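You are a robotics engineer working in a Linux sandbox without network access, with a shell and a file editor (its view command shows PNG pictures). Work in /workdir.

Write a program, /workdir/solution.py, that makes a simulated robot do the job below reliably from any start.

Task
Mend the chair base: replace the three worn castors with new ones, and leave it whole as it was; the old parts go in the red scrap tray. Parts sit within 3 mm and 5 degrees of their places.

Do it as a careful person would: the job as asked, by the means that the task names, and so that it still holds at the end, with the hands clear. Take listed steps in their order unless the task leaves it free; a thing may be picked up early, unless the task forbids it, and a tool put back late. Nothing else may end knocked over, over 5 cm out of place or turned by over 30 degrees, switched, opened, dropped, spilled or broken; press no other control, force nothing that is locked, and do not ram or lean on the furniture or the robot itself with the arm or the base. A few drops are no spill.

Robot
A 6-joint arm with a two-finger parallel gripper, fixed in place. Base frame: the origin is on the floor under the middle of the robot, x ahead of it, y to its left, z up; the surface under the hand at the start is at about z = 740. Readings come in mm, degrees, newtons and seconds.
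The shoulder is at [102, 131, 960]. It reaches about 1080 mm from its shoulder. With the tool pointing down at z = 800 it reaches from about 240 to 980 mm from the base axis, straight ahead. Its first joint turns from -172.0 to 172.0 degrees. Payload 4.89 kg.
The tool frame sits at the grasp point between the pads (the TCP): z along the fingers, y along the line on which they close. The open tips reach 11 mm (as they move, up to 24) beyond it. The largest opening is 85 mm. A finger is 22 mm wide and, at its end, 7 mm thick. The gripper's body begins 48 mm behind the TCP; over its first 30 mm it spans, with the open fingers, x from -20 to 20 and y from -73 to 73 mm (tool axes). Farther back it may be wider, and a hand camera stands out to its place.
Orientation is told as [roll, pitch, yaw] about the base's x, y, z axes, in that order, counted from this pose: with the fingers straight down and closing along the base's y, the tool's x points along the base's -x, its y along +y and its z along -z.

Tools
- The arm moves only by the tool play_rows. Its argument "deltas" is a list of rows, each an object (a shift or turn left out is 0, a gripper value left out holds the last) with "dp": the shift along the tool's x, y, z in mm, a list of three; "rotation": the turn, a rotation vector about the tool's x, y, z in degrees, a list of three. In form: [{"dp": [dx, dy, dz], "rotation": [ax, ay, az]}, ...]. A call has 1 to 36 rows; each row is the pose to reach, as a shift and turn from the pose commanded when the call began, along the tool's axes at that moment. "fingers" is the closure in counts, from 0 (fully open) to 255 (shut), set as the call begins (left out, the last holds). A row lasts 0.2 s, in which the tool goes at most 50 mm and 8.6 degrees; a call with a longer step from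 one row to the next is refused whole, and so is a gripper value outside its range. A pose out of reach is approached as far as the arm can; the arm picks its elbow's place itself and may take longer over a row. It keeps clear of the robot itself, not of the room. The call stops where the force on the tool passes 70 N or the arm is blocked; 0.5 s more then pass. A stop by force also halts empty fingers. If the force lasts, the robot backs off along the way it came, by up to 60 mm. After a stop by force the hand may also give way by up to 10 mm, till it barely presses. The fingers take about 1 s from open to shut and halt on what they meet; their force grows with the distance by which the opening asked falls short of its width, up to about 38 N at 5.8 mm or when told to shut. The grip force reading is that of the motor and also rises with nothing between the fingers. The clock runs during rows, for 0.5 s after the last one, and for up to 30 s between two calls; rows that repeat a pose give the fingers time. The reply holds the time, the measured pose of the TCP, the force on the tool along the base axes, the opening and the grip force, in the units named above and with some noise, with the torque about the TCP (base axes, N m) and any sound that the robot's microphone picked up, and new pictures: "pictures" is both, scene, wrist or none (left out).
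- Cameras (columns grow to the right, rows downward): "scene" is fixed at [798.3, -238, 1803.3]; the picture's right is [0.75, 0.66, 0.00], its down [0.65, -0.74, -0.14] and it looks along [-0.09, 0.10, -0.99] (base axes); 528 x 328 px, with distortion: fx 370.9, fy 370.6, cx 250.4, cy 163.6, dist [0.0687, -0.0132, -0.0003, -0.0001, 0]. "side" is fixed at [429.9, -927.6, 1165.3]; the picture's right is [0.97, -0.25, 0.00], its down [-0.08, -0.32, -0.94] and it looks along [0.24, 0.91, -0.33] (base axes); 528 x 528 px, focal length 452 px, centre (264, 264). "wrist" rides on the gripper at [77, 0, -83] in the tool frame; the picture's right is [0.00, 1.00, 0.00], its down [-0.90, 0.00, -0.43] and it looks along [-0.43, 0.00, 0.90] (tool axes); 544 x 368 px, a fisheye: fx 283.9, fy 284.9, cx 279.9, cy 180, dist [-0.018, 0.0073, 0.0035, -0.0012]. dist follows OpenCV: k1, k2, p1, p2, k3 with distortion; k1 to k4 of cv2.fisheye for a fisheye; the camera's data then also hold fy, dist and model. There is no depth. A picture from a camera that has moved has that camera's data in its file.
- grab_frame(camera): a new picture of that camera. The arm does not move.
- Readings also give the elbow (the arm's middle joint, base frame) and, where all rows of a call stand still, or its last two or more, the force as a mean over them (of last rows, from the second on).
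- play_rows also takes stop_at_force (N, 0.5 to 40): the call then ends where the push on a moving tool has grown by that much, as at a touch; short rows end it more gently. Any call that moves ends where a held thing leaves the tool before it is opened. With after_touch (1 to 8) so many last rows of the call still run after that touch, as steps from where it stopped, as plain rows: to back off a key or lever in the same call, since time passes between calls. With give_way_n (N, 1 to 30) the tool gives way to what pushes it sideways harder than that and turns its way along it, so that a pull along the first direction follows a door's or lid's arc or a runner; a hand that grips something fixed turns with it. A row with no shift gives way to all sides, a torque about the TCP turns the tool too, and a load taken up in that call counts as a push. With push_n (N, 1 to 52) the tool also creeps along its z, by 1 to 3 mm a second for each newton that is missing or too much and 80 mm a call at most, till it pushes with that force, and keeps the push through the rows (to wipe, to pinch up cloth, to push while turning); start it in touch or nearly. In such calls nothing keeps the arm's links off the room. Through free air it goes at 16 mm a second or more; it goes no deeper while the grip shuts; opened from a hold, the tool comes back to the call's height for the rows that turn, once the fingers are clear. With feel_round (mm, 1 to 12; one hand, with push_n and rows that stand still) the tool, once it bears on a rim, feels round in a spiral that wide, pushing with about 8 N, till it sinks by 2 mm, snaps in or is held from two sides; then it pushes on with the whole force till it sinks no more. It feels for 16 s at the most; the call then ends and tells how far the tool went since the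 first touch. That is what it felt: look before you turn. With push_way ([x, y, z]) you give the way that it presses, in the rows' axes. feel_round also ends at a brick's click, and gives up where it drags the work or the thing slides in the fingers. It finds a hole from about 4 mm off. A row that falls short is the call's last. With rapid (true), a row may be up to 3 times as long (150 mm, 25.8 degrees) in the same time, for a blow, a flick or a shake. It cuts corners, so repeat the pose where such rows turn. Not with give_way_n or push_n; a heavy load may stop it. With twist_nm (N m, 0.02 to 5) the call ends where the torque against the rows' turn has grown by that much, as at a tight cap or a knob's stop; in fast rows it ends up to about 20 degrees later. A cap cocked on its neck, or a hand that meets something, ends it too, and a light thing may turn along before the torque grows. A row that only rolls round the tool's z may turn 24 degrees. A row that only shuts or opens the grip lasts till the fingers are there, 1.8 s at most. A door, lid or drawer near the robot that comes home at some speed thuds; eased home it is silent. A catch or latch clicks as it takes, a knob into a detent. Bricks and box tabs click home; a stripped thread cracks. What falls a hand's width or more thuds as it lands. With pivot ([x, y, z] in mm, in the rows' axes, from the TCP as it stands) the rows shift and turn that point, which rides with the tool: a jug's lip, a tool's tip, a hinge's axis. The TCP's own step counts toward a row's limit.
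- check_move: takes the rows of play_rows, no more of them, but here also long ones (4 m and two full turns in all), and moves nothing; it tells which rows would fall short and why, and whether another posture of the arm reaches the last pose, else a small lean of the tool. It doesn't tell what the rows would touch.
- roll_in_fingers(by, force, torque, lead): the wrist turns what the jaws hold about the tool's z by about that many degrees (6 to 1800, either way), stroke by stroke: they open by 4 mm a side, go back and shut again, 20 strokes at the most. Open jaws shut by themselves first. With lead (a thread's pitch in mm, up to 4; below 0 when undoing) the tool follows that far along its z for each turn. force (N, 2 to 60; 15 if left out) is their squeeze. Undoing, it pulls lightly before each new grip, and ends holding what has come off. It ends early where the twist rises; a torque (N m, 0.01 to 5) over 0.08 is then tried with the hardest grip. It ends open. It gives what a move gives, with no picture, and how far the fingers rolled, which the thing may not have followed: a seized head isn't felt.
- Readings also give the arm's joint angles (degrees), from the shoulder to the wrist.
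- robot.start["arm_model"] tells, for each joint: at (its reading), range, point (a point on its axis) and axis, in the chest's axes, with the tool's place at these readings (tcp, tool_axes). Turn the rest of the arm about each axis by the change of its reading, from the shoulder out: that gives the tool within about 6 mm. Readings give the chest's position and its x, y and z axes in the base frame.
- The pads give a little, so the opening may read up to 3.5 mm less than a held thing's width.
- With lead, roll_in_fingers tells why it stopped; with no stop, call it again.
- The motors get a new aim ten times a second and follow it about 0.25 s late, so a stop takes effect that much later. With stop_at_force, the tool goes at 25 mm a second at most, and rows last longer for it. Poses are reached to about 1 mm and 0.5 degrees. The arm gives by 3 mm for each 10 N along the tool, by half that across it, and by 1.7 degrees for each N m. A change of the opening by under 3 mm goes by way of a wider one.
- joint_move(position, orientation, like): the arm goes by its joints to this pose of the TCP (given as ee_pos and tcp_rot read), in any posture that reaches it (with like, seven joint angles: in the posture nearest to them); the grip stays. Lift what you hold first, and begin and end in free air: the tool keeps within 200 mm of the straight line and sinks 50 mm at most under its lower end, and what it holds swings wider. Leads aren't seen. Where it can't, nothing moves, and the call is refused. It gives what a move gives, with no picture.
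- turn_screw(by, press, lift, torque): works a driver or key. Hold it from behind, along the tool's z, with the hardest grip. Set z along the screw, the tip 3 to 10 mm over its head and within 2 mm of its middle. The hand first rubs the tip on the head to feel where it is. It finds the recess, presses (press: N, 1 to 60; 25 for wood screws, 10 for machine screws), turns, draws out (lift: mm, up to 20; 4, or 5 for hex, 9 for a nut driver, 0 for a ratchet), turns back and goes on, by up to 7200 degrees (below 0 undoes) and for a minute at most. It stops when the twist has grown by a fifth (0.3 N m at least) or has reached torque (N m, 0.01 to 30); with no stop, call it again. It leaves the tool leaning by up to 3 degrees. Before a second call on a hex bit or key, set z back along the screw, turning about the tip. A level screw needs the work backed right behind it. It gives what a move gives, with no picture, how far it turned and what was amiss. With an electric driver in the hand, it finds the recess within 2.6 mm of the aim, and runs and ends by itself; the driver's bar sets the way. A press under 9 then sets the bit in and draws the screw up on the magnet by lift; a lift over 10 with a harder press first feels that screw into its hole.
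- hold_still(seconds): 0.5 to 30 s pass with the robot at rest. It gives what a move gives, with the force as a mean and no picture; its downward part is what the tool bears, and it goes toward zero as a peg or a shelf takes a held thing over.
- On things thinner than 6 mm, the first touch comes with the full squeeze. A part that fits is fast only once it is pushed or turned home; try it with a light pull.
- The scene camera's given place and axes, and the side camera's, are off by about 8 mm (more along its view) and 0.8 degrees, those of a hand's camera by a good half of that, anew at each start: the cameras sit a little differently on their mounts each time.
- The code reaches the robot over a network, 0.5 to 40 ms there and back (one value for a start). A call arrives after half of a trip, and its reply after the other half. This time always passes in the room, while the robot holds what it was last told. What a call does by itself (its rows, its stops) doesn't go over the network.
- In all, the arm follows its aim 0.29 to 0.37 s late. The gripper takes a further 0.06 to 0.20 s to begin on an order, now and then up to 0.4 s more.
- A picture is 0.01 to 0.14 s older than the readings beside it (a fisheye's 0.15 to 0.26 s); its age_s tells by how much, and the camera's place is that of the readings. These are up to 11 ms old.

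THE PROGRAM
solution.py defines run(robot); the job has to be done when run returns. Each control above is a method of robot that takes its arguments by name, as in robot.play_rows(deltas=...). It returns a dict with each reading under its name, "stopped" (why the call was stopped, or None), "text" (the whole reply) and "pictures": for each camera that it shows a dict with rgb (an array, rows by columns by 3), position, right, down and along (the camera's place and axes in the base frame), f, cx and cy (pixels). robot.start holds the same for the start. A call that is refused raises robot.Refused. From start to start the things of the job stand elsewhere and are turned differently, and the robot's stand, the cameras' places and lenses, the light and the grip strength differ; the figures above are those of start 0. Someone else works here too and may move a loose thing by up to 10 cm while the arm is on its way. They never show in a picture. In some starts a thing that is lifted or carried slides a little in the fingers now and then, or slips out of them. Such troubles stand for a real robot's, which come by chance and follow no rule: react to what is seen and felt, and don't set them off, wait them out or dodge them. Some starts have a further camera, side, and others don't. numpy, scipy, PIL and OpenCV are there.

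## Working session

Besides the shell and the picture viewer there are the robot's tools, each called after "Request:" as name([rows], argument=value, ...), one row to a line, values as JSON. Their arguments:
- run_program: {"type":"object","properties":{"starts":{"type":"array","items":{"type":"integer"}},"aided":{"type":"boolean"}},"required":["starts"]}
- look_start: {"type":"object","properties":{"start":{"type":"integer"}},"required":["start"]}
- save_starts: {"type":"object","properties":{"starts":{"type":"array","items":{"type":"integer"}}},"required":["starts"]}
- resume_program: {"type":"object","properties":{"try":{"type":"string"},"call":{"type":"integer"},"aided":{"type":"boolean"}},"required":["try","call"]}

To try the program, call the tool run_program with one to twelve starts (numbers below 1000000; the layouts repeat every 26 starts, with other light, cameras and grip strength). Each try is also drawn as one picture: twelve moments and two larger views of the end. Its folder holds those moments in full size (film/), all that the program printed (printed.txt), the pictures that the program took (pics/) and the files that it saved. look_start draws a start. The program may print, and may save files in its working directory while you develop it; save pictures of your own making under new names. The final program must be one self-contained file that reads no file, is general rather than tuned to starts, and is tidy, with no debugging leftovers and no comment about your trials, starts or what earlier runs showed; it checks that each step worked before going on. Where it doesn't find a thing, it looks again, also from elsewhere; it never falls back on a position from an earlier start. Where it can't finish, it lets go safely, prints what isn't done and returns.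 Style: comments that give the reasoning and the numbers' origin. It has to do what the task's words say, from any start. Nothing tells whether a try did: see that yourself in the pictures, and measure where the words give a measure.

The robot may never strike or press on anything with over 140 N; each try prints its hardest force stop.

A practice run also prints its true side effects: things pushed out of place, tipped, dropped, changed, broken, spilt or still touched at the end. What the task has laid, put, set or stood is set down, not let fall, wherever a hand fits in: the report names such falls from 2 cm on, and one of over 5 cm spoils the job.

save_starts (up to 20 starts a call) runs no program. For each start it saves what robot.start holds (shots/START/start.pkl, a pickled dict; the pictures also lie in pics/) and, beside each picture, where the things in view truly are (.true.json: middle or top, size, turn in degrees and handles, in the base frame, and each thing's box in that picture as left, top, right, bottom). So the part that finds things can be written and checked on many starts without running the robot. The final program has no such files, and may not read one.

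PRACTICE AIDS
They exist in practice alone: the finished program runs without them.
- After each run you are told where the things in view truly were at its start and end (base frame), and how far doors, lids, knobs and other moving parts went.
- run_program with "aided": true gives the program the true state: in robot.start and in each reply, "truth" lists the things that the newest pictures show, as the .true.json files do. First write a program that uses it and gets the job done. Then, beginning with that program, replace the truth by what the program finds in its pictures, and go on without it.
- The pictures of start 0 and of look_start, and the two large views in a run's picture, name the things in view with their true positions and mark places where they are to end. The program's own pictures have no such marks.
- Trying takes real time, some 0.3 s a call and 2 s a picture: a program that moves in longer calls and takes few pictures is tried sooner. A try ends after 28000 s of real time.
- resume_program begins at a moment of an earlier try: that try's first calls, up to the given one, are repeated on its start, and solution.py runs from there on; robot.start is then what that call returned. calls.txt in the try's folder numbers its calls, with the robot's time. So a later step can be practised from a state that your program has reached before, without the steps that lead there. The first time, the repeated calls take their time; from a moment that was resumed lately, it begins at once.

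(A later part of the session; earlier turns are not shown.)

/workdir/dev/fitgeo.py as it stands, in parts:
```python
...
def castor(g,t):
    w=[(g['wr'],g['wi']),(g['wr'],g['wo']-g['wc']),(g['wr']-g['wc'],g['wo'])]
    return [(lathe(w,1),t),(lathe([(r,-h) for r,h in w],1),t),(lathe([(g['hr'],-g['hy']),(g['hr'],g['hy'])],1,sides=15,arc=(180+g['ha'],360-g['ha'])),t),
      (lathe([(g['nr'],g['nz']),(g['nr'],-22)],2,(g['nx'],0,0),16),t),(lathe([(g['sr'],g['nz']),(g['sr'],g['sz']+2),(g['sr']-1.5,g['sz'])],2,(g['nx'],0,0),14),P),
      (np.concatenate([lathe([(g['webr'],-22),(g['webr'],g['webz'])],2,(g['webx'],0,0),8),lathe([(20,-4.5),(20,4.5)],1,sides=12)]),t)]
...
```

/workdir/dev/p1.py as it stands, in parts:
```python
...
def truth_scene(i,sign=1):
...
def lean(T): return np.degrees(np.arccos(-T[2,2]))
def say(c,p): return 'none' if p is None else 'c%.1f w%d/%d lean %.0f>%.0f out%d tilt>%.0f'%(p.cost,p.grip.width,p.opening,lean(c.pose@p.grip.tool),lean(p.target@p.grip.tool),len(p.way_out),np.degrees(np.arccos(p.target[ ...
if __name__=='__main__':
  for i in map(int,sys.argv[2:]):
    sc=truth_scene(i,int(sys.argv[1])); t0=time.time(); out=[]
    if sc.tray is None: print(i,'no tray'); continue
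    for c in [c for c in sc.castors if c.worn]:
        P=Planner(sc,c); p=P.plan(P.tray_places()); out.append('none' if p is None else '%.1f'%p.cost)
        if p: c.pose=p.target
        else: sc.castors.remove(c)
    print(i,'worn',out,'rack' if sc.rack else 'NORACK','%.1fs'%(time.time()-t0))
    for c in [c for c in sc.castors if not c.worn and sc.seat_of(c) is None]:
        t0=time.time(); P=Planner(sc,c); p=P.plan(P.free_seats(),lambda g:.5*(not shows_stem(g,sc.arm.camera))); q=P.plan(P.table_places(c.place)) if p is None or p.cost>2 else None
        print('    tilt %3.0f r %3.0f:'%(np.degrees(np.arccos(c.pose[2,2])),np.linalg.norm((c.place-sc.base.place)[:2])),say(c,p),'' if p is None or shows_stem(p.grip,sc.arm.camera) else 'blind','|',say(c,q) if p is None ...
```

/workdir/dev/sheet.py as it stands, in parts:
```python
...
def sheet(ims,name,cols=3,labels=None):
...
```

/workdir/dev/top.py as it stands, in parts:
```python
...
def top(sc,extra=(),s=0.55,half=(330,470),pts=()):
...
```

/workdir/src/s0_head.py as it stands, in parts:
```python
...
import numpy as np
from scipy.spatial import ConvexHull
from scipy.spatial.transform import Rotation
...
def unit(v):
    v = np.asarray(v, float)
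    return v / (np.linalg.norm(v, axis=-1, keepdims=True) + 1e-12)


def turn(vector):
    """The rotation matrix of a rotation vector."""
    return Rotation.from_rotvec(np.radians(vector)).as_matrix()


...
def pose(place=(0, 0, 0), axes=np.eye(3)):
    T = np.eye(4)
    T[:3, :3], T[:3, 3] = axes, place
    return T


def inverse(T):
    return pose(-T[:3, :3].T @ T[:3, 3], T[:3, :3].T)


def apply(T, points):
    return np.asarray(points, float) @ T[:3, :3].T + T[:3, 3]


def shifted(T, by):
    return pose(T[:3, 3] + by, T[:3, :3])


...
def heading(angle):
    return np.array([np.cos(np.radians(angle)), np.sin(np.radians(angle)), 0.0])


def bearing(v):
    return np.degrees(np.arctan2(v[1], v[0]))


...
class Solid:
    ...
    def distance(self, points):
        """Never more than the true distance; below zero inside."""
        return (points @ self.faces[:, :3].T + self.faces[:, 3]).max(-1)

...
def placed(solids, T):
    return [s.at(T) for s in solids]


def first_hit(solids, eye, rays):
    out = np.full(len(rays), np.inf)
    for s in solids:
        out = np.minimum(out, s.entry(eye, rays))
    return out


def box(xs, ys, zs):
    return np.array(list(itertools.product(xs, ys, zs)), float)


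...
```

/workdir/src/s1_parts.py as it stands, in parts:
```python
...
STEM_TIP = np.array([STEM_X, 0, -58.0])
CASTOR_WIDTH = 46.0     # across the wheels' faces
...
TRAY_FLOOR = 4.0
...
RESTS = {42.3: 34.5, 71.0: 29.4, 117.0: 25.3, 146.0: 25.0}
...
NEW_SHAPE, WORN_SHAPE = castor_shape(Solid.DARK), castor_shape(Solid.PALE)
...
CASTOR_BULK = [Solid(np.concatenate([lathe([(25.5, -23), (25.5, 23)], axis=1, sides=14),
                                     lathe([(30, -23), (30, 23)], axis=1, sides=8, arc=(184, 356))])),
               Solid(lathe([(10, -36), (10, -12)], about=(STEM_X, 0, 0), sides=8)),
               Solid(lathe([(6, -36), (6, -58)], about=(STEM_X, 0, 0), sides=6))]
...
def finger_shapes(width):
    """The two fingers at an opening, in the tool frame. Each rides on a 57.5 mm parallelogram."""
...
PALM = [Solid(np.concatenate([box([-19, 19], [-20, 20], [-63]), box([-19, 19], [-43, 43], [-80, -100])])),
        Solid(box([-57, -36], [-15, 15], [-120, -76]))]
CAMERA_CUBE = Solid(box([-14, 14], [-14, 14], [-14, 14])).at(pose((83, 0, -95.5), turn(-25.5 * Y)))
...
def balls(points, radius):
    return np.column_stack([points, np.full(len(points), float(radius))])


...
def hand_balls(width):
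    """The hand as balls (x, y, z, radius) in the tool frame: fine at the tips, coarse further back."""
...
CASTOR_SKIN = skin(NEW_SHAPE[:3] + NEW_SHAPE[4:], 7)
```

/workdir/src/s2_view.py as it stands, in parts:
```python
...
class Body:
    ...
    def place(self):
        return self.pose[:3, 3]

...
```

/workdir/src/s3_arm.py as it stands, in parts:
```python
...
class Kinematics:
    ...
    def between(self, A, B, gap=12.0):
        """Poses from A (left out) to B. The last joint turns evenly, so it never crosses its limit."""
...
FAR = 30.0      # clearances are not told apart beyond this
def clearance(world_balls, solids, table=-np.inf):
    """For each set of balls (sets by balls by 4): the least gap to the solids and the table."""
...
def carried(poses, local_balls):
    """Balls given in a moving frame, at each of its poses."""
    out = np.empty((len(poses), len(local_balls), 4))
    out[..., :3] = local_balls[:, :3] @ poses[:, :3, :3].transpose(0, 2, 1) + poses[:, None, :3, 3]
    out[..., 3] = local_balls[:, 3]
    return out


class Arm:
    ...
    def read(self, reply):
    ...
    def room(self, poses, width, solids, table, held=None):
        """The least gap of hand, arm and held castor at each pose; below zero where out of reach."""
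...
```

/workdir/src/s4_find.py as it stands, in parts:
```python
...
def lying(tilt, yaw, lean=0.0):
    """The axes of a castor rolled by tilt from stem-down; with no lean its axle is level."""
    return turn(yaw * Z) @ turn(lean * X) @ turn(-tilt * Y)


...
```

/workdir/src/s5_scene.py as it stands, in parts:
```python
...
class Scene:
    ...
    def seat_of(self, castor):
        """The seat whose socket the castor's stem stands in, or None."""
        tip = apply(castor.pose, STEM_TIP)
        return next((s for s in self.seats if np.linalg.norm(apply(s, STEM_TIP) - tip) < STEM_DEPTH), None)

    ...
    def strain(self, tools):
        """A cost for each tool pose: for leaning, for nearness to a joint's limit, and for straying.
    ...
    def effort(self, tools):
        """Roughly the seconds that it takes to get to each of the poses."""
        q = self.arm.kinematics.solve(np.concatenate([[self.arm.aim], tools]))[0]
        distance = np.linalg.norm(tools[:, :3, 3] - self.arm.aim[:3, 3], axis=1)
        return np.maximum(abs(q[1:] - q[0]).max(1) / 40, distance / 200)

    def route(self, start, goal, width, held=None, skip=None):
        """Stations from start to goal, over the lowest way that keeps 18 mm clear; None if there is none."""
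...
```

View /workdir/dev/a.png

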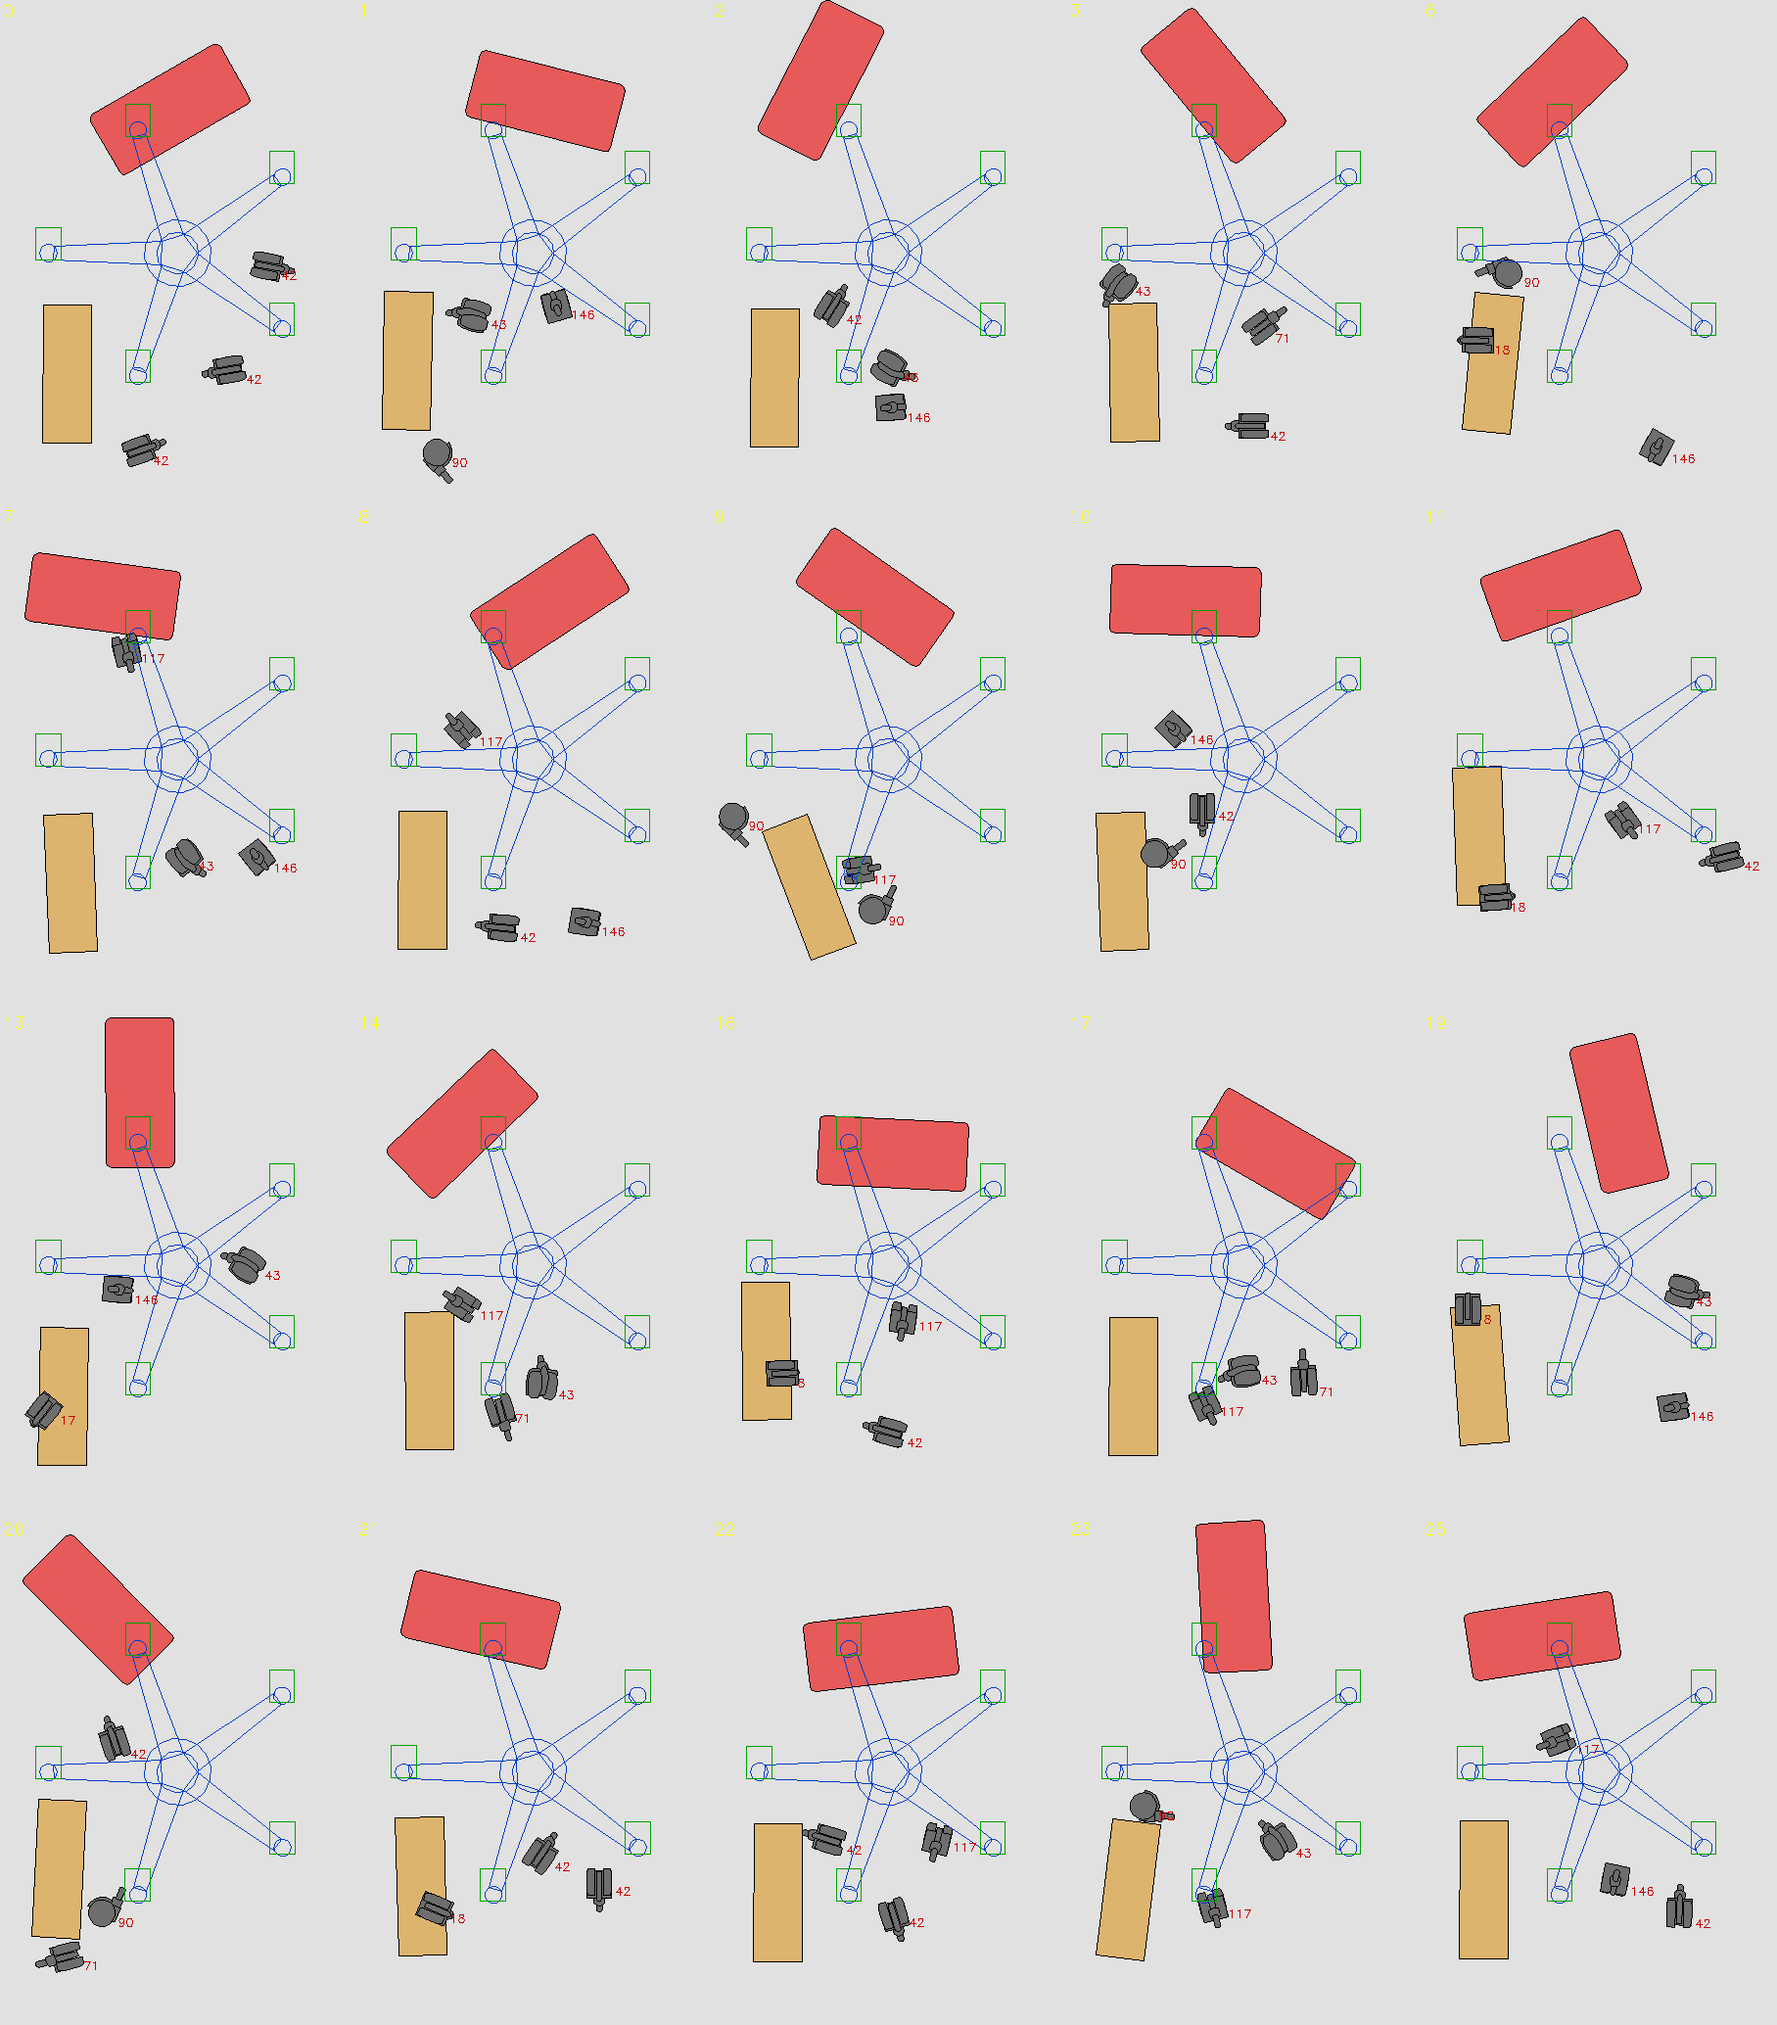

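```bash
cd /workdir && cat > src/s6_plan.py <<'E'


# ---------------------------------------------------------------- planning

Grip = collections.namedtuple('Grip', 'tool width cost')       # tool: its pose in the castor's frame
Plan = collections.namedtuple('Plan', 'cost grip opening way_out target')
STAND_OFF = 60.0        # the hand comes in, and leaves, along its own axis over this length
LET_GO = 9              # the fingers open by this much to leave a castor
SURE = 0.9              # grips that cost less than this hold a castor steadily enough to fit it


@functools.lru_cache(maxsize=None)
def grips():
    """Ways to hold a castor. Across the wheels' faces is best, across the hood's two lips next.

    Across the treads or on the stem it may swivel, but those grips let the hand into tight corners.
    """
    pinches = [(Y, 0 * Z, 46, 10, (0, 7, 14), 0.0), (X, -3 * Z, 60, 10, (0, 6, 11), 0.5)]
    rims = np.concatenate([s.corners for s in NEW_SHAPE[:3]])
    for angle in range(0, 180, 15):
        across = turn(angle * Y) @ X
        low, high = (rims @ across).min(), (rims @ across).max()
        pinches += [(across, across * (low + high) / 2 + y * Y, 2 * round((high - low) / 2), 15, (0, 10), 1.0)
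                    for y in (-19, 0, 19)]
        pinches += [(heading(angle), STEM_TIP + 10 * Z, 11, 15, (5, 16), 1.2)]
    found = []
    for closing, middle, width, step, backs, cost in pinches:
        first = unit(np.cross(closing, Y if abs(closing[1]) < 0.9 else X))
        for angle, side, back in itertools.product(range(0, 360, step), (1, -1), backs):
            along = turn(angle * closing) @ first
            tool = pose(middle - back * along, np.column_stack([np.cross(side * closing, along), side * closing, along]))
            # The pads, 22 mm wide and reaching 17 mm beyond the TCP, must cover part of a wheel.
            if abs(middle[1] + (14 - back) * along[1] * (middle[1] * along[1] < 0)) < 20:
                found.append(Grip(tool, width, cost + 0.3 * (back / backs[-1]) ** 2))
    gaps = [clearance(carried(g.tool[None], hand_balls(g.width + 8)), CASTOR_BULK)[0] for g in found]
    return [grip for grip, gap in zip(found, gaps) if gap > 1.5]


def tightness(gap):
    """The cost of passing this close; parts are placed to about 1 mm, so under 2 mm is ruled out."""
    return np.where(gap > 2, 1.5 * np.exp(-(np.maximum(gap, 2) - 2) / 2.5), np.inf)


def shows_stem(grip, camera):
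    eye = (grip.tool @ camera)[:3, 3]
    return bool(np.isinf(first_hit(NEW_SHAPE[:5], eye, unit(STEM_TIP + 6 * Z - eye)[None])[0]))


class Planner:
    """Chooses how to take a castor and where to bring it. Targets are castor poses with costs."""

    def __init__(self, scene, castor=None):
        self.scene, self.castor = scene, castor
        self.obstacles = scene.obstacles(castor)
        self.grasps = None

    def least(self, tools, moves):
        """The least gap of the hand over the moves, each a width, a rise and a way back along its axis."""
        gaps = np.full(len(tools), FAR)
        for width, rise, back in moves:
            ok = np.flatnonzero(gaps > 1)
            if len(ok):
                poses = pose(rise * Z) @ tools[ok] @ pose(-back * Z)
                gaps[ok] = np.minimum(gaps[ok], self.scene.arm.room(poses, width, self.obstacles, self.scene.table))
        return gaps

    def coming_in(self, tools, width, opening):
        return self.least(tools, [(opening, 0, back) for back in np.linspace(0, STAND_OFF, 6)] + [(width, 0, 0)])

    def castor_gaps(self, poses, obstacles=None):
        return clearance(carried(poses, balls(CASTOR_SKIN, 0)), self.obstacles if obstacles is None else obstacles)

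    def free_grasps(self):
        """The grips that the hand can get to, each with its cost and the opening to come in with."""
        if self.grasps is None:
            self.grasps = []
            for width in {grip.width for grip in grips()}:
                family = [grip for grip in grips() if grip.width == width]
                tools = self.castor.pose @ np.array([grip.tool for grip in family])
                costs = np.tile(self.scene.strain(tools) + [grip.cost for grip in family], (2, 1))
                # A wide opening forgives more, a narrow one needs less room.
                for row, more, penalty in ((0, 9, 0.2), (1, 20, 0)):
                    ok = np.isfinite(costs[0])
                    costs[row, ~ok] = np.inf
                    costs[row, ok] += penalty + tightness(self.coming_in(tools[ok], width, width + more))
                self.grasps += [(cost.min(), grip, width + (9, 20)[cost.argmin()])
                                for cost, grip in zip(costs.T, family) if np.isfinite(cost.min())]
        return self.grasps

    def way_out(self, tool, grip):
        """Stations on which the held castor comes free: up, back, or first sideways from under a leg."""
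        if self.scene.seat_of(self.castor) is not None:
            # The stem begins inside its socket, so only the hand's room counts.
            free = self.least(tool[None], [(grip.width, rise, 0) for rise in (15, 30, 45)])[0] > 2
            return [shifted(tool, 45 * Z)] if free else None
        lifted = shifted(tool, 3 * Z)
        ways = [[shifted(tool, 50 * Z)]] + [[lifted, shifted(lifted, 55 * unit(rise * Z - tool[:3, 2]))] for rise in (1, 0)]
        ways += [[lifted, shifted(lifted, far * heading(a)), shifted(lifted, far * heading(a) + 50 * Z)]
                 for far in (15, 30, 55) for a in range(0, 360, 30)]
        best = (1.0, None)
        for way in ways:
            path = self.scene.arm.kinematics.path([tool] + way, gap=6)
            gaps = self.castor_gaps(path @ inverse(grip.tool))
            # It may begin in touch with something, but has to come away from it.
            gone = np.linalg.norm(path[:, :3, 3] - tool[:3, 3], axis=1)
            spare = (gaps - np.minimum(gaps[0] - 4 + 0.15 * gone, 0)).min()
            if spare > best[0]:
                spare = min(spare, self.least(path, [(grip.width, 0, 0)]).min() - 0.5)
                best = max(best, (spare, way), key=lambda pair: pair[0])
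            if best[0] > 3.5:
                break
        return best[1]

    def landing(self, grip, targets, limit=np.inf):
        """The cost and pose of the best target that this grip can be lowered onto and can leave."""
        poses, costs = targets
        tools = poses @ grip.tool
        hand = hand_balls(grip.width + LET_GO)
        ok = np.flatnonzero(tools[:, 2, 2] < -0.29)
        ok = ok[(tools[ok, 2, :3] @ hand[:, :3].T - hand[:, 3]).min(1) + tools[ok, 2, 3] > self.scene.table + 3]
        best = (limit, None)
        if len(ok) == 0:
            return best
        poses, tools = poses[ok], tools[ok]
        costs = costs[ok] + self.scene.strain(tools) + 0.02 * self.scene.effort(tools)
        order = np.argsort(costs)
        for first in range(0, min(len(order), 400), 25):
            some = order[first:first + 25]
            some = some[costs[some] < best[0] - 0.1]
            if len(some) == 0:
                break
            gaps = self.coming_in(tools[some], grip.width, grip.width + LET_GO)
            gaps[gaps > 2] = np.minimum(gaps[gaps > 2], self.least(
                tools[some[gaps > 2]], [(grip.width, rise, 0) for rise in (15, 30, 45, 60)]))
            total = costs[some] + tightness(gaps)
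            if total.min() < best[0]:
                best = (total.min(), poses[some[total.argmin()]])
        return best

    def plan(self, targets, extra=lambda grip: 0.0):
        """The cheapest grasp from which the castor gets to one of the targets; None if there is none."""
        options = [(cost + extra(grip), grip, opening) for cost, grip, opening in self.free_grasps()]
        best = Plan(np.inf, None, None, None, None)
        for count, (cost, grip, opening) in enumerate(sorted(options, key=lambda option: option[0])):
            # The longer the search has gone on, the more a further option has to promise.
            if cost + targets[1].min(initial=np.inf) >= best.cost - 0.01 * count:
                break
            more, target = self.landing(grip, targets, best.cost - cost)
            way_out = None if target is None else self.way_out(self.castor.pose @ grip.tool, grip)
            if way_out and self.scene.route(way_out[-1], shifted(target, 45 * Z) @ grip.tool, grip.width,
                                            inverse(grip.tool), self.castor):
                best = Plan(cost + more, grip, opening, way_out, target)
        return best if best.grip else None

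    def free_seats(self):
        taken = [self.scene.seat_of(c) for c in self.scene.castors if c is not self.castor]
        seats = [seat for seat in self.scene.seats if not any(seat is other for other in taken)]
        return np.array(seats).reshape(-1, 4, 4), np.zeros(len(seats))

    def resting(self, places, costs, yaws, obstacles, gap):
        """Targets: the castor at rest on each place in each attitude, where nothing is over or near it.

        An attitude costs the more, the further its stem is from pointing down.
        """
        rests = [(lying(tilt, 0), height, cost) for (tilt, height), cost in zip(RESTS.items(), (0, 0.6, 2, 2.5))]
        rests += [(lying(0, 0, lean), CASTOR_WIDTH / 2, 2) for lean in (90, -90)]
        turned = np.array([pose(height * Z, turn(yaw * Z) @ axes) for axes, height, _ in rests for yaw in yaws])
        poses = (np.array([pose(p) for p in places]).reshape(-1, 1, 4, 4) @ turned).reshape(-1, 4, 4)
        costs = np.add.outer(costs, np.repeat([cost for *_, cost in rests], len(yaws))).ravel()
        for rise in (0, 35, 70):
            if len(poses):
                gaps = self.castor_gaps(pose(rise * Z) @ poses, obstacles)
                poses, costs = poses[gaps > gap], (costs + 0.5 * np.exp(-(gaps - gap) / 4) * (rise == 0))[gaps > gap]
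        return poses, costs

    def tray_places(self, to_come):
        """Places in the tray. While more castors are to come, those that leave most room cost least."""
        tray = self.scene.tray
        places = box(np.arange(-104, 105, 13), (-30, -16, 0, 16, 30), [TRAY_FLOOR])
        # Its own floor is no obstacle to what rests on it.
        obstacles = [s for s in self.obstacles if s.high[2] > self.scene.table + TRAY_FLOOR + 1]
        poses, costs = self.resting(apply(tray.pose, places), np.zeros(len(places)),
                                    bearing(tray.pose[:3, 0]) + np.arange(0, 360, 30), obstacles, 4)
        easy = poses[costs < 0.55]
        if to_come and len(easy):
            # Two castors need 70 mm between their middles for a finger to fit in between.
            middles = [apply(T, (3, 0, -8)) for T in poses], [apply(T, (3, 0, -8)) for T in easy]
            costs = costs + 3 * (cdist(*middles) < 75).mean(1)
        return poses, costs

    def table_places(self, near):
        """Open places on the table, within easy reach, from which a castor can be taken anew."""
        places = self.scene.bare
        lowest = np.min([s.distance(places + height * Z) for s in self.obstacles for height in (20, 80, 140)], axis=0)
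        reach = np.linalg.norm(places[:, :2], axis=1)
        costs = (np.maximum(100 - lowest, 0) / 30 + np.maximum(abs(reach - 620) - 130, 0) / 100
                 + np.linalg.norm(places - near, axis=1) / 1000)
        chosen = []
        for k in np.argsort(costs):
            if len(chosen) < 12 and all(np.linalg.norm(places[k] - places[other]) > 60 for other in chosen):
                chosen.append(k)
        return self.resting(places[chosen], costs[chosen], np.arange(0, 360, 30), self.obstacles, 10)
E
sed -i 's/^from scipy.spatial import ConvexHull$/from scipy.spatial import ConvexHull\nfrom scipy.spatial.distance import cdist/' src/s0_head.py
python3 - <<'E'
s=open('/workdir/dev/p1.py').read()
s=s[:s.index("if __name__")]+'''if __name__=='__main__':
  t0=time.time(); print(len(grips()),time.time()-t0)
  for i in map(int,sys.argv[2:]):
    sc=truth_scene(i,int(sys.argv[1])); t0=time.time(); out=[]
    worn=sorted([c for c in sc.castors if c.worn],key=lambda c:np.linalg.norm(c.place-sc.tray.place))
    for n,c in enumerate(worn):
        P=Planner(sc,c); p=P.plan(P.tray_places(2-n),lambda g:0 if g.cost<SURE else np.inf); out.append('none' if p is None else '%.1f'%p.cost)
        if p: c.pose=p.target
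        else: sc.castors.remove(c)
    print(i,'worn',out,'%.1fs'%(time.time()-t0),flush=True)
    for step in range(9):
        loose=[c for c in sc.castors if not c.worn and sc.seat_of(c) is None]
        if not loose: break
        t0=time.time(); opts=[]
        for c in loose:
            P=Planner(sc,c); p=P.plan(P.free_seats(),lambda g:.5*(not shows_stem(g,sc.arm.camera)) if g.cost<SURE else np.inf)
            if p: opts.append((p.cost,c,p))
            if p is None or p.cost>2:
                q=P.plan(P.table_places(c.place))
                if q: opts.append((q.cost+1,c,q))
        if not opts: print('    STUCK',[(np.degrees(np.arccos(c.pose[2,2])).round(),c.place.round()) for c in loose]); break
        _,c,p=min(opts,key=lambda o:o[0])
        if p.cost>1 or p.target[2,2]<.99: print('    tilt %3.0f r %3.0f:'%(np.degrees(np.arccos(c.pose[2,2])),np.linalg.norm((c.place-sc.base.place)[:2])),say(c,p),'g%.1f'%p.grip.cost,'%.1fs'%(time.time()-t0),flush=True)
        c.pose=p.target
'''
open('/workdir/dev/p1.py','w').write(s)
E
cd dev; export OMP_NUM_THREADS=1 OPENBLAS_NUM_THREADS=1; python3 p1.py 1 0 1 2 3 4 5 6 7 8 9 10 11 12 > l0 2>&1 & python3 p1.py 1 13 14 15 16 17 18 19 20 21 22 23 24 25 > l1 2>&1; wait; cat l0 l1
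```

```text
2193 2.9480552673339844
0 worn ['2.2', '3.3', 'none'] 21.4s
    tilt  42 r 165: c2.0 w54/74 lean 19>19 out1 tilt>42 g1.3 0.5s
1 worn ['1.7', '2.7', '0.4'] 23.1s
    tilt  90 r 411: c1.7 w60/80 lean 30>60 out1 tilt>0 g0.6 2.6s
    tilt 146 r 105: c3.8 w11/31 lean 4>33 out3 tilt>117 g1.5 1.9s
    tilt 117 r 213: c2.0 w46/66 lean 47>70 out1 tilt>0 g0.1 0.3s
2 worn ['1.7', '2.6', '0.4'] 24.5s
    tilt  43 r 213: c1.2 w46/55 lean 16>40 out1 tilt>0 g0.3 2.5s
    tilt  42 r 151: c2.5 w54/74 lean 19>19 out1 tilt>42 g1.3 2.7s
    tilt 146 r 287: c3.7 w46/66 lean 4>33 out1 tilt>117 g0.3 3.1s
    tilt 117 r 278: c1.7 w46/55 lean 57>60 out1 tilt>0 g0.1 0.6s
3 worn ['1.6', '2.6', '0.4'] 19.0s
    tilt  43 r 237: c1.0 w46/66 lean 18>50 out2 tilt>0 g0.1 1.4s
    tilt  71 r 142: c2.8 w54/74 lean 30>30 out1 tilt>71 g1.3 0.8s
4 worn ['1.7', '2.6', '0.3'] 19.4s
    tilt  43 r 231: c3.9 w54/63 lean 34>30 out2 tilt>71 g1.3 1.5s
5 worn ['1.6', '2.6', '0.4'] 22.7s
    tilt 117 r 298: c1.4 w46/66 lean 17>58 out1 tilt>42 g0.1 4.7s
    tilt 146 r 273: c1.8 w46/66 lean 26>49 out1 tilt>71 g0.1 3.1s
    tilt 146 r 364: c1.7 w46/66 lean 16>59 out1 tilt>71 g0.1 1.3s
    tilt  71 r 353: c1.0 w46/66 lean 21>50 out1 tilt>0 g0.1 0.5s
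6 worn ['1.5', '2.6', '0.3'] 24.3s
    tilt 146 r 378: c1.7 w46/66 lean 16>59 out1 tilt>71 g0.1 2.1s
    tilt  90 r 172: c4.1 w54/74 lean 30>30 out3 tilt>90 g1.3 1.3s
    tilt  90 r 213: c2.2 w60/80 lean 20>70 out1 tilt>0 g0.6 1.8s
7 worn ['1.6', '2.6', '0.5'] 21.4s
    tilt 146 r 237: c1.4 w46/66 lean 46>58 out1 tilt>42 g0.1 1.4s
    STUCK [(np.float64(117.0), array([786., 191., 766.]))]
8 worn ['1.7', '2.9', '0.5'] 27.2s
    tilt 117 r 139: c2.5 w11/31 lean 12>34 out3 tilt>71 g1.5 2.2s
    tilt 146 r 318: c3.1 w46/66 lean 4>33 out1 tilt>117 g0.1 1.5s
    tilt 117 r 243: c1.9 w46/66 lean 47>70 out1 tilt>0 g0.1 0.6s
9 worn ['1.6', '2.6', '0.4'] 31.2s
    tilt  90 r 283: c1.8 w60/69 lean 30>60 out1 tilt>0 g0.6 7.1s
    tilt  90 r 308: c3.4 w60/80 lean 0>0 out1 tilt>90 g0.6 4.0s
    tilt  90 r 434: c2.2 w60/80 lean 20>70 out1 tilt>0 g0.6 4.3s
    tilt 117 r 214: c4.6 w11/31 lean 45>45 out3 tilt>117 g1.5 1.4s
    tilt 117 r 213: c1.1 w46/66 lean 27>48 out1 tilt>42 g0.1 2.0s
10 worn ['1.6', '2.6', '0.4'] 21.6s
    tilt 146 r 139: c3.5 w11/31 lean 41>34 out1 tilt>71 g1.5 4.0s
    tilt  90 r 242: c4.2 w11/31 lean 15>15 out3 tilt>90 g1.5 1.5s
    tilt  90 r 231: c1.8 w60/80 lean 40>50 out1 tilt>0 g0.8 1.6s
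    STUCK [(np.float64(42.0), array([ 678., -223.,  775.]))]
11 worn ['1.7', '2.6', '0.4'] 21.1s
    tilt 117 r 118: c2.9 w11/31 lean 12>34 out1 tilt>71 g1.5 1.4s
    STUCK [(np.float64(42.0), array([ 895., -365.,  775.]))]
12 worn ['1.7', '2.6', '0.4'] 18.2s
    tilt  90 r 327: c3.2 w60/80 lean 0>0 out1 tilt>90 g0.6 2.4s
    tilt  90 r 358: c3.0 w60/80 lean 0>0 out1 tilt>90 g0.6 1.9s
    tilt  90 r 358: c3.0 w60/80 lean 0>0 out1 tilt>90 g0.6 1.4s
    tilt  90 r 358: c3.0 w60/80 lean 0>0 out1 tilt>90 g0.6 1.6s
    tilt  90 r 358: c3.0 w60/80 lean 0>0 out1 tilt>90 g0.6 1.6s
    tilt  90 r 358: c3.0 w60/80 lean 0>0 out1 tilt>90 g0.6 1.8s
    tilt  90 r 358: c3.0 w60/80 lean 0>0 out1 tilt>90 g0.6 2.1s
2193 2.992091655731201
13 worn ['2.0', '3.3', '1.5'] 18.6s
    tilt 146 r 118: c4.8 w11/20 lean 41>34 out3 tilt>71 g1.5 1.0s
    tilt  71 r 171: c1.9 w46/55 lean 21>50 out1 tilt>0 g0.1 0.5s
14 worn ['1.6', '2.6', '0.3'] 23.5s
    tilt  71 r 273: c0.6 w46/66 lean 9>38 out2 tilt>42 g0.1 1.6s
    tilt 117 r 148: c2.7 w11/31 lean 12>34 out3 tilt>71 g1.5 0.7s
15 worn ['1.7', '2.6', '0.4'] 26.6s
    tilt 146 r 362: c1.6 w46/66 lean 26>49 out1 tilt>71 g0.1 1.3s
16 worn ['2.4', '3.3', 'none'] 20.5s
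    tilt 117 r  99: c2.5 w11/31 lean 12>34 out1 tilt>71 g1.5 0.7s
17 worn ['1.8', '3.1', '0.6'] 25.2s
    tilt 117 r 264: c3.3 w46/66 lean 43>43 out2 tilt>117 g0.3 0.9s
    tilt 117 r 353: c1.1 w46/66 lean 17>58 out1 tilt>42 g0.1 1.4s
18 worn ['1.6', '2.6', '0.4'] 25.0s
    tilt 146 r 261: c1.6 w46/66 lean 16>59 out1 tilt>71 g0.1 1.5s
19 worn ['1.7', '2.6', '0.4'] 21.2s
    tilt 146 r 298: c1.5 w46/66 lean 36>68 out1 tilt>42 g0.1 2.3s
    tilt  43 r 158: c1.8 w54/74 lean 17>32 out1 tilt>42 g1.3 0.8s
20 worn ['1.9', '3.3', 'none'] 18.7s
    tilt  90 r 297: c2.8 w54/74 lean 30>61 out1 tilt>42 g1.3 2.0s
    tilt  71 r 398: c6.1 w54/74 lean 35>35 out2 tilt>71 g1.3 0.8s
21 worn ['1.4', '2.6', '0.3'] 24.1s
    tilt  42 r 159: c2.1 w54/74 lean 32>32 out1 tilt>42 g1.3 0.7s
22 worn ['2.6', '3.2', 'none'] 25.3s
    tilt 117 r 153: c2.6 w11/31 lean 27>19 out3 tilt>71 g1.2 1.8s
23 worn ['1.6', '2.7', '0.4'] 26.6s
    tilt  43 r 148: c1.9 w54/74 lean 17>32 out1 tilt>42 g1.3 3.6s
    tilt 117 r 253: c2.5 w11/31 lean 12>34 out3 tilt>71 g1.5 3.1s
    tilt  90 r 197: c3.4 w54/74 lean 15>15 out3 tilt>90 g1.0 1.3s
    tilt  90 r 358: c1.7 w60/80 lean 30>60 out1 tilt>0 g0.8 0.8s
24 worn ['2.6', '3.2', 'none'] 24.9s
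    tilt 146 r 273: c2.2 w46/66 lean 16>59 out1 tilt>71 g0.1 3.2s
    tilt  71 r 403: c1.2 w46/66 lean 11>60 out1 tilt>0 g0.1 2.4s
    tilt  90 r 388: c3.5 w60/80 lean 0>0 out1 tilt>90 g0.6 2.1s
    tilt  90 r 403: c2.8 w60/80 lean 0>0 out1 tilt>90 g0.6 2.5s
    tilt  90 r 403: c2.8 w60/80 lean 0>0 out1 tilt>90 g0.6 2.4s
    tilt  90 r 403: c2.8 w60/80 lean 0>0 out1 tilt>90 g0.6 2.1s
    tilt  90 r 403: c2.8 w60/80 lean 0>0 out1 tilt>90 g0.6 2.0s
    tilt  90 r 403: c2.8 w60/80 lean 0>0 out1 tilt>90 g0.6 2.2s
25 worn ['1.2', '2.8', '0.3'] 20.1s
    tilt 146 r 205: c1.7 w46/66 lean 46>58 out1 tilt>42 g0.1 2.9s
    tilt 117 r  95: c3.2 w11/20 lean 31>24 out1 tilt>71 g1.5 1.2s
```

```bash
cd /workdir/dev && cat > p2.py <<'E'
from top import *
ims=[]
for i,near in ((7,(786,191)),(10,(678,-223)),(11,(895,-365))):
    sc=truth_scene(i); sc.castors=[c for c in sc.castors if not c.worn]
    c=min([c for c in sc.castors if sc.seat_of(c) is None],key=lambda c:np.linalg.norm(c.place[:2]-near))
    sc.castors=[o for o in sc.castors if o is c or sc.seat_of(o) is not None]
    P=Planner(sc,c); G=grips(); tools=c.pose@np.array([g.tool for g in G]); st=sc.strain(tools)
    gaps=np.full(len(G),-99.)
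    for w in {g.width for g in G}:
        k=np.array([g.width==w for g in G])&np.isfinite(st); 
        gaps[k]=np.minimum.reduce([np.minimum(clearance(carried(tools[k]@pose(-b*Z),hand_balls(ww)),P.obstacles,740),30) for ww,b in ((w,0),(w+9,0),(w+9,12),(w+9,24),(w+9,40),(w+9,60))])
    print(i,np.isfinite(st).sum(),len(P.free_grasps()))
    for k in np.argsort(-gaps)[:6]: print('   gap %.1f w %d cost %.1f strain %.1f lean %.0f'%(gaps[k],G[k].width,G[k].cost,st[k],lean(tools[k])),P.way_out(tools[k],G[k]) is not None)
    k=gaps.argmax(); ims.append(top(sc,placed(finger_shapes(G[k].width+9)+PALM+[CAMERA_CUBE],tools[k]),s=.9))
sheet(ims,'a.png',3)
E
python3 p2.py
```

```text
7 509 0
   gap -2.1 w 54 cost 1.3 strain 0.4 lean 48 False
   gap -2.1 w 54 cost 1.3 strain 0.4 lean 48 False
   gap -2.2 w 54 cost 1.3 strain 0.0 lean 15 False
   gap -2.2 w 54 cost 1.3 strain 0.0 lean 15 False
   gap -2.4 w 54 cost 1.3 strain 0.2 lean 35 False
   gap -2.4 w 54 cost 1.3 strain 0.2 lean 35 False
10 519 0
   gap 1.8 w 54 cost 1.3 strain 0.3 lean 43 True
   gap -2.3 w 54 cost 1.3 strain 0.6 lean 60 False
   gap -3.1 w 54 cost 1.3 strain 0.4 lean 50 False
   gap -3.7 w 54 cost 1.3 strain 0.4 lean 50 False
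   gap -4.1 w 54 cost 1.3 strain 0.2 lean 32 False
   gap -4.3 w 54 cost 1.3 strain 0.5 lean 55 False
11 151 0
   gap -2.0 w 46 cost 0.3 strain 0.8 lean 68 False
   gap -2.5 w 11 cost 1.5 strain 0.4 lean 48 False
   gap -3.1 w 54 cost 1.3 strain 0.4 lean 50 False
   gap -3.1 w 54 cost 1.3 strain 0.4 lean 50 False
   gap -3.7 w 46 cost 0.1 strain 0.8 lean 68 False
   gap -4.3 w 54 cost 1.3 strain 0.9 lean 55 False
```

View /workdir/dev/a.png

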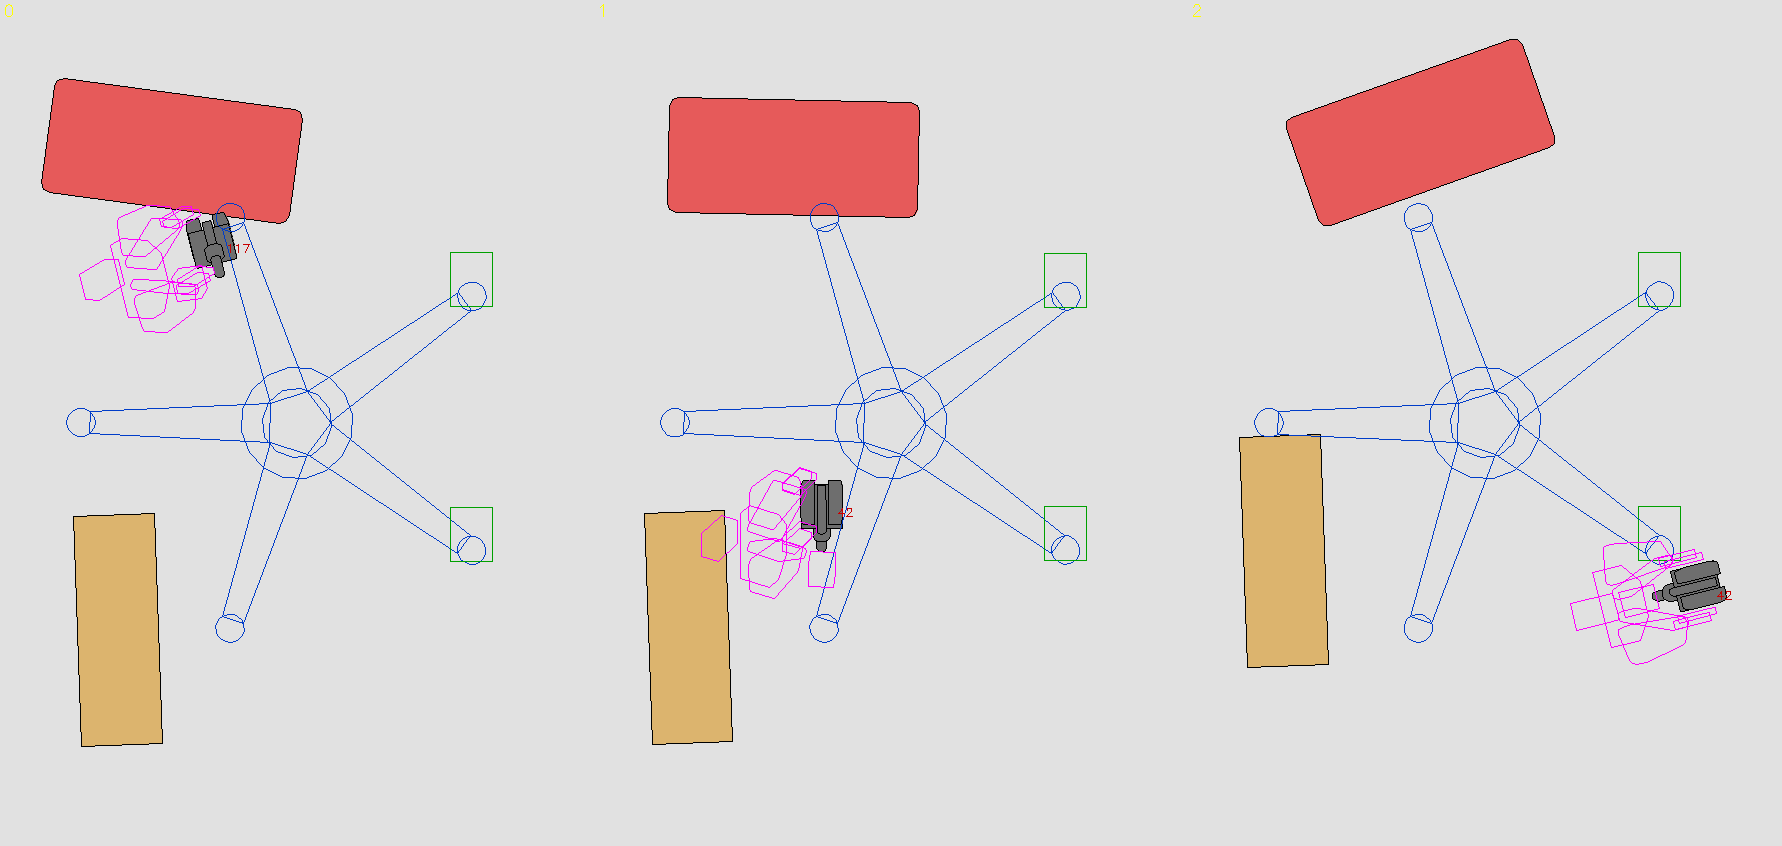

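```bash
cd /workdir/dev && cat > p3.py <<'E'
from top import *
ims=[]
for i in map(int,sys.argv[1:]):
    sc=truth_scene(i); out=[]; ex=[]; t0=time.time()
    worn=sorted([c for c in sc.castors if c.worn],key=lambda c:np.linalg.norm(c.place-sc.tray.place))
    for n,c in enumerate(worn):
        P=Planner(sc,c); T=P.tray_places(2-n); p=P.plan(T,lambda g:0 if g.cost<SURE else np.inf); out.append('none' if p is None else '%.1f'%p.cost)
        if p: c.pose=p.target
    print(i,out,len(T[0]),time.time()-t0)
    im=top(sc,s=1.0,pts=T[0][T[1]<1,:3,3]); ims.append(im[:420,100:])
sheet(ims,'a.png',3,sys.argv[1:])
E
python3 p3.py 0 16 20 22 24 13
```

```text
0 ['2.2', '3.3', 'none'] 0 28.93865966796875
16 ['2.4', '3.3', 'none'] 0 16.762941360473633
20 ['1.9', '3.3', 'none'] 26 17.156415224075317
22 ['2.6', '3.2', 'none'] 30 20.101077556610107
24 ['2.6', '3.2', 'none'] 26 23.781754970550537
13 ['2.0', '3.3', '1.5'] 84 30.192567348480225
```

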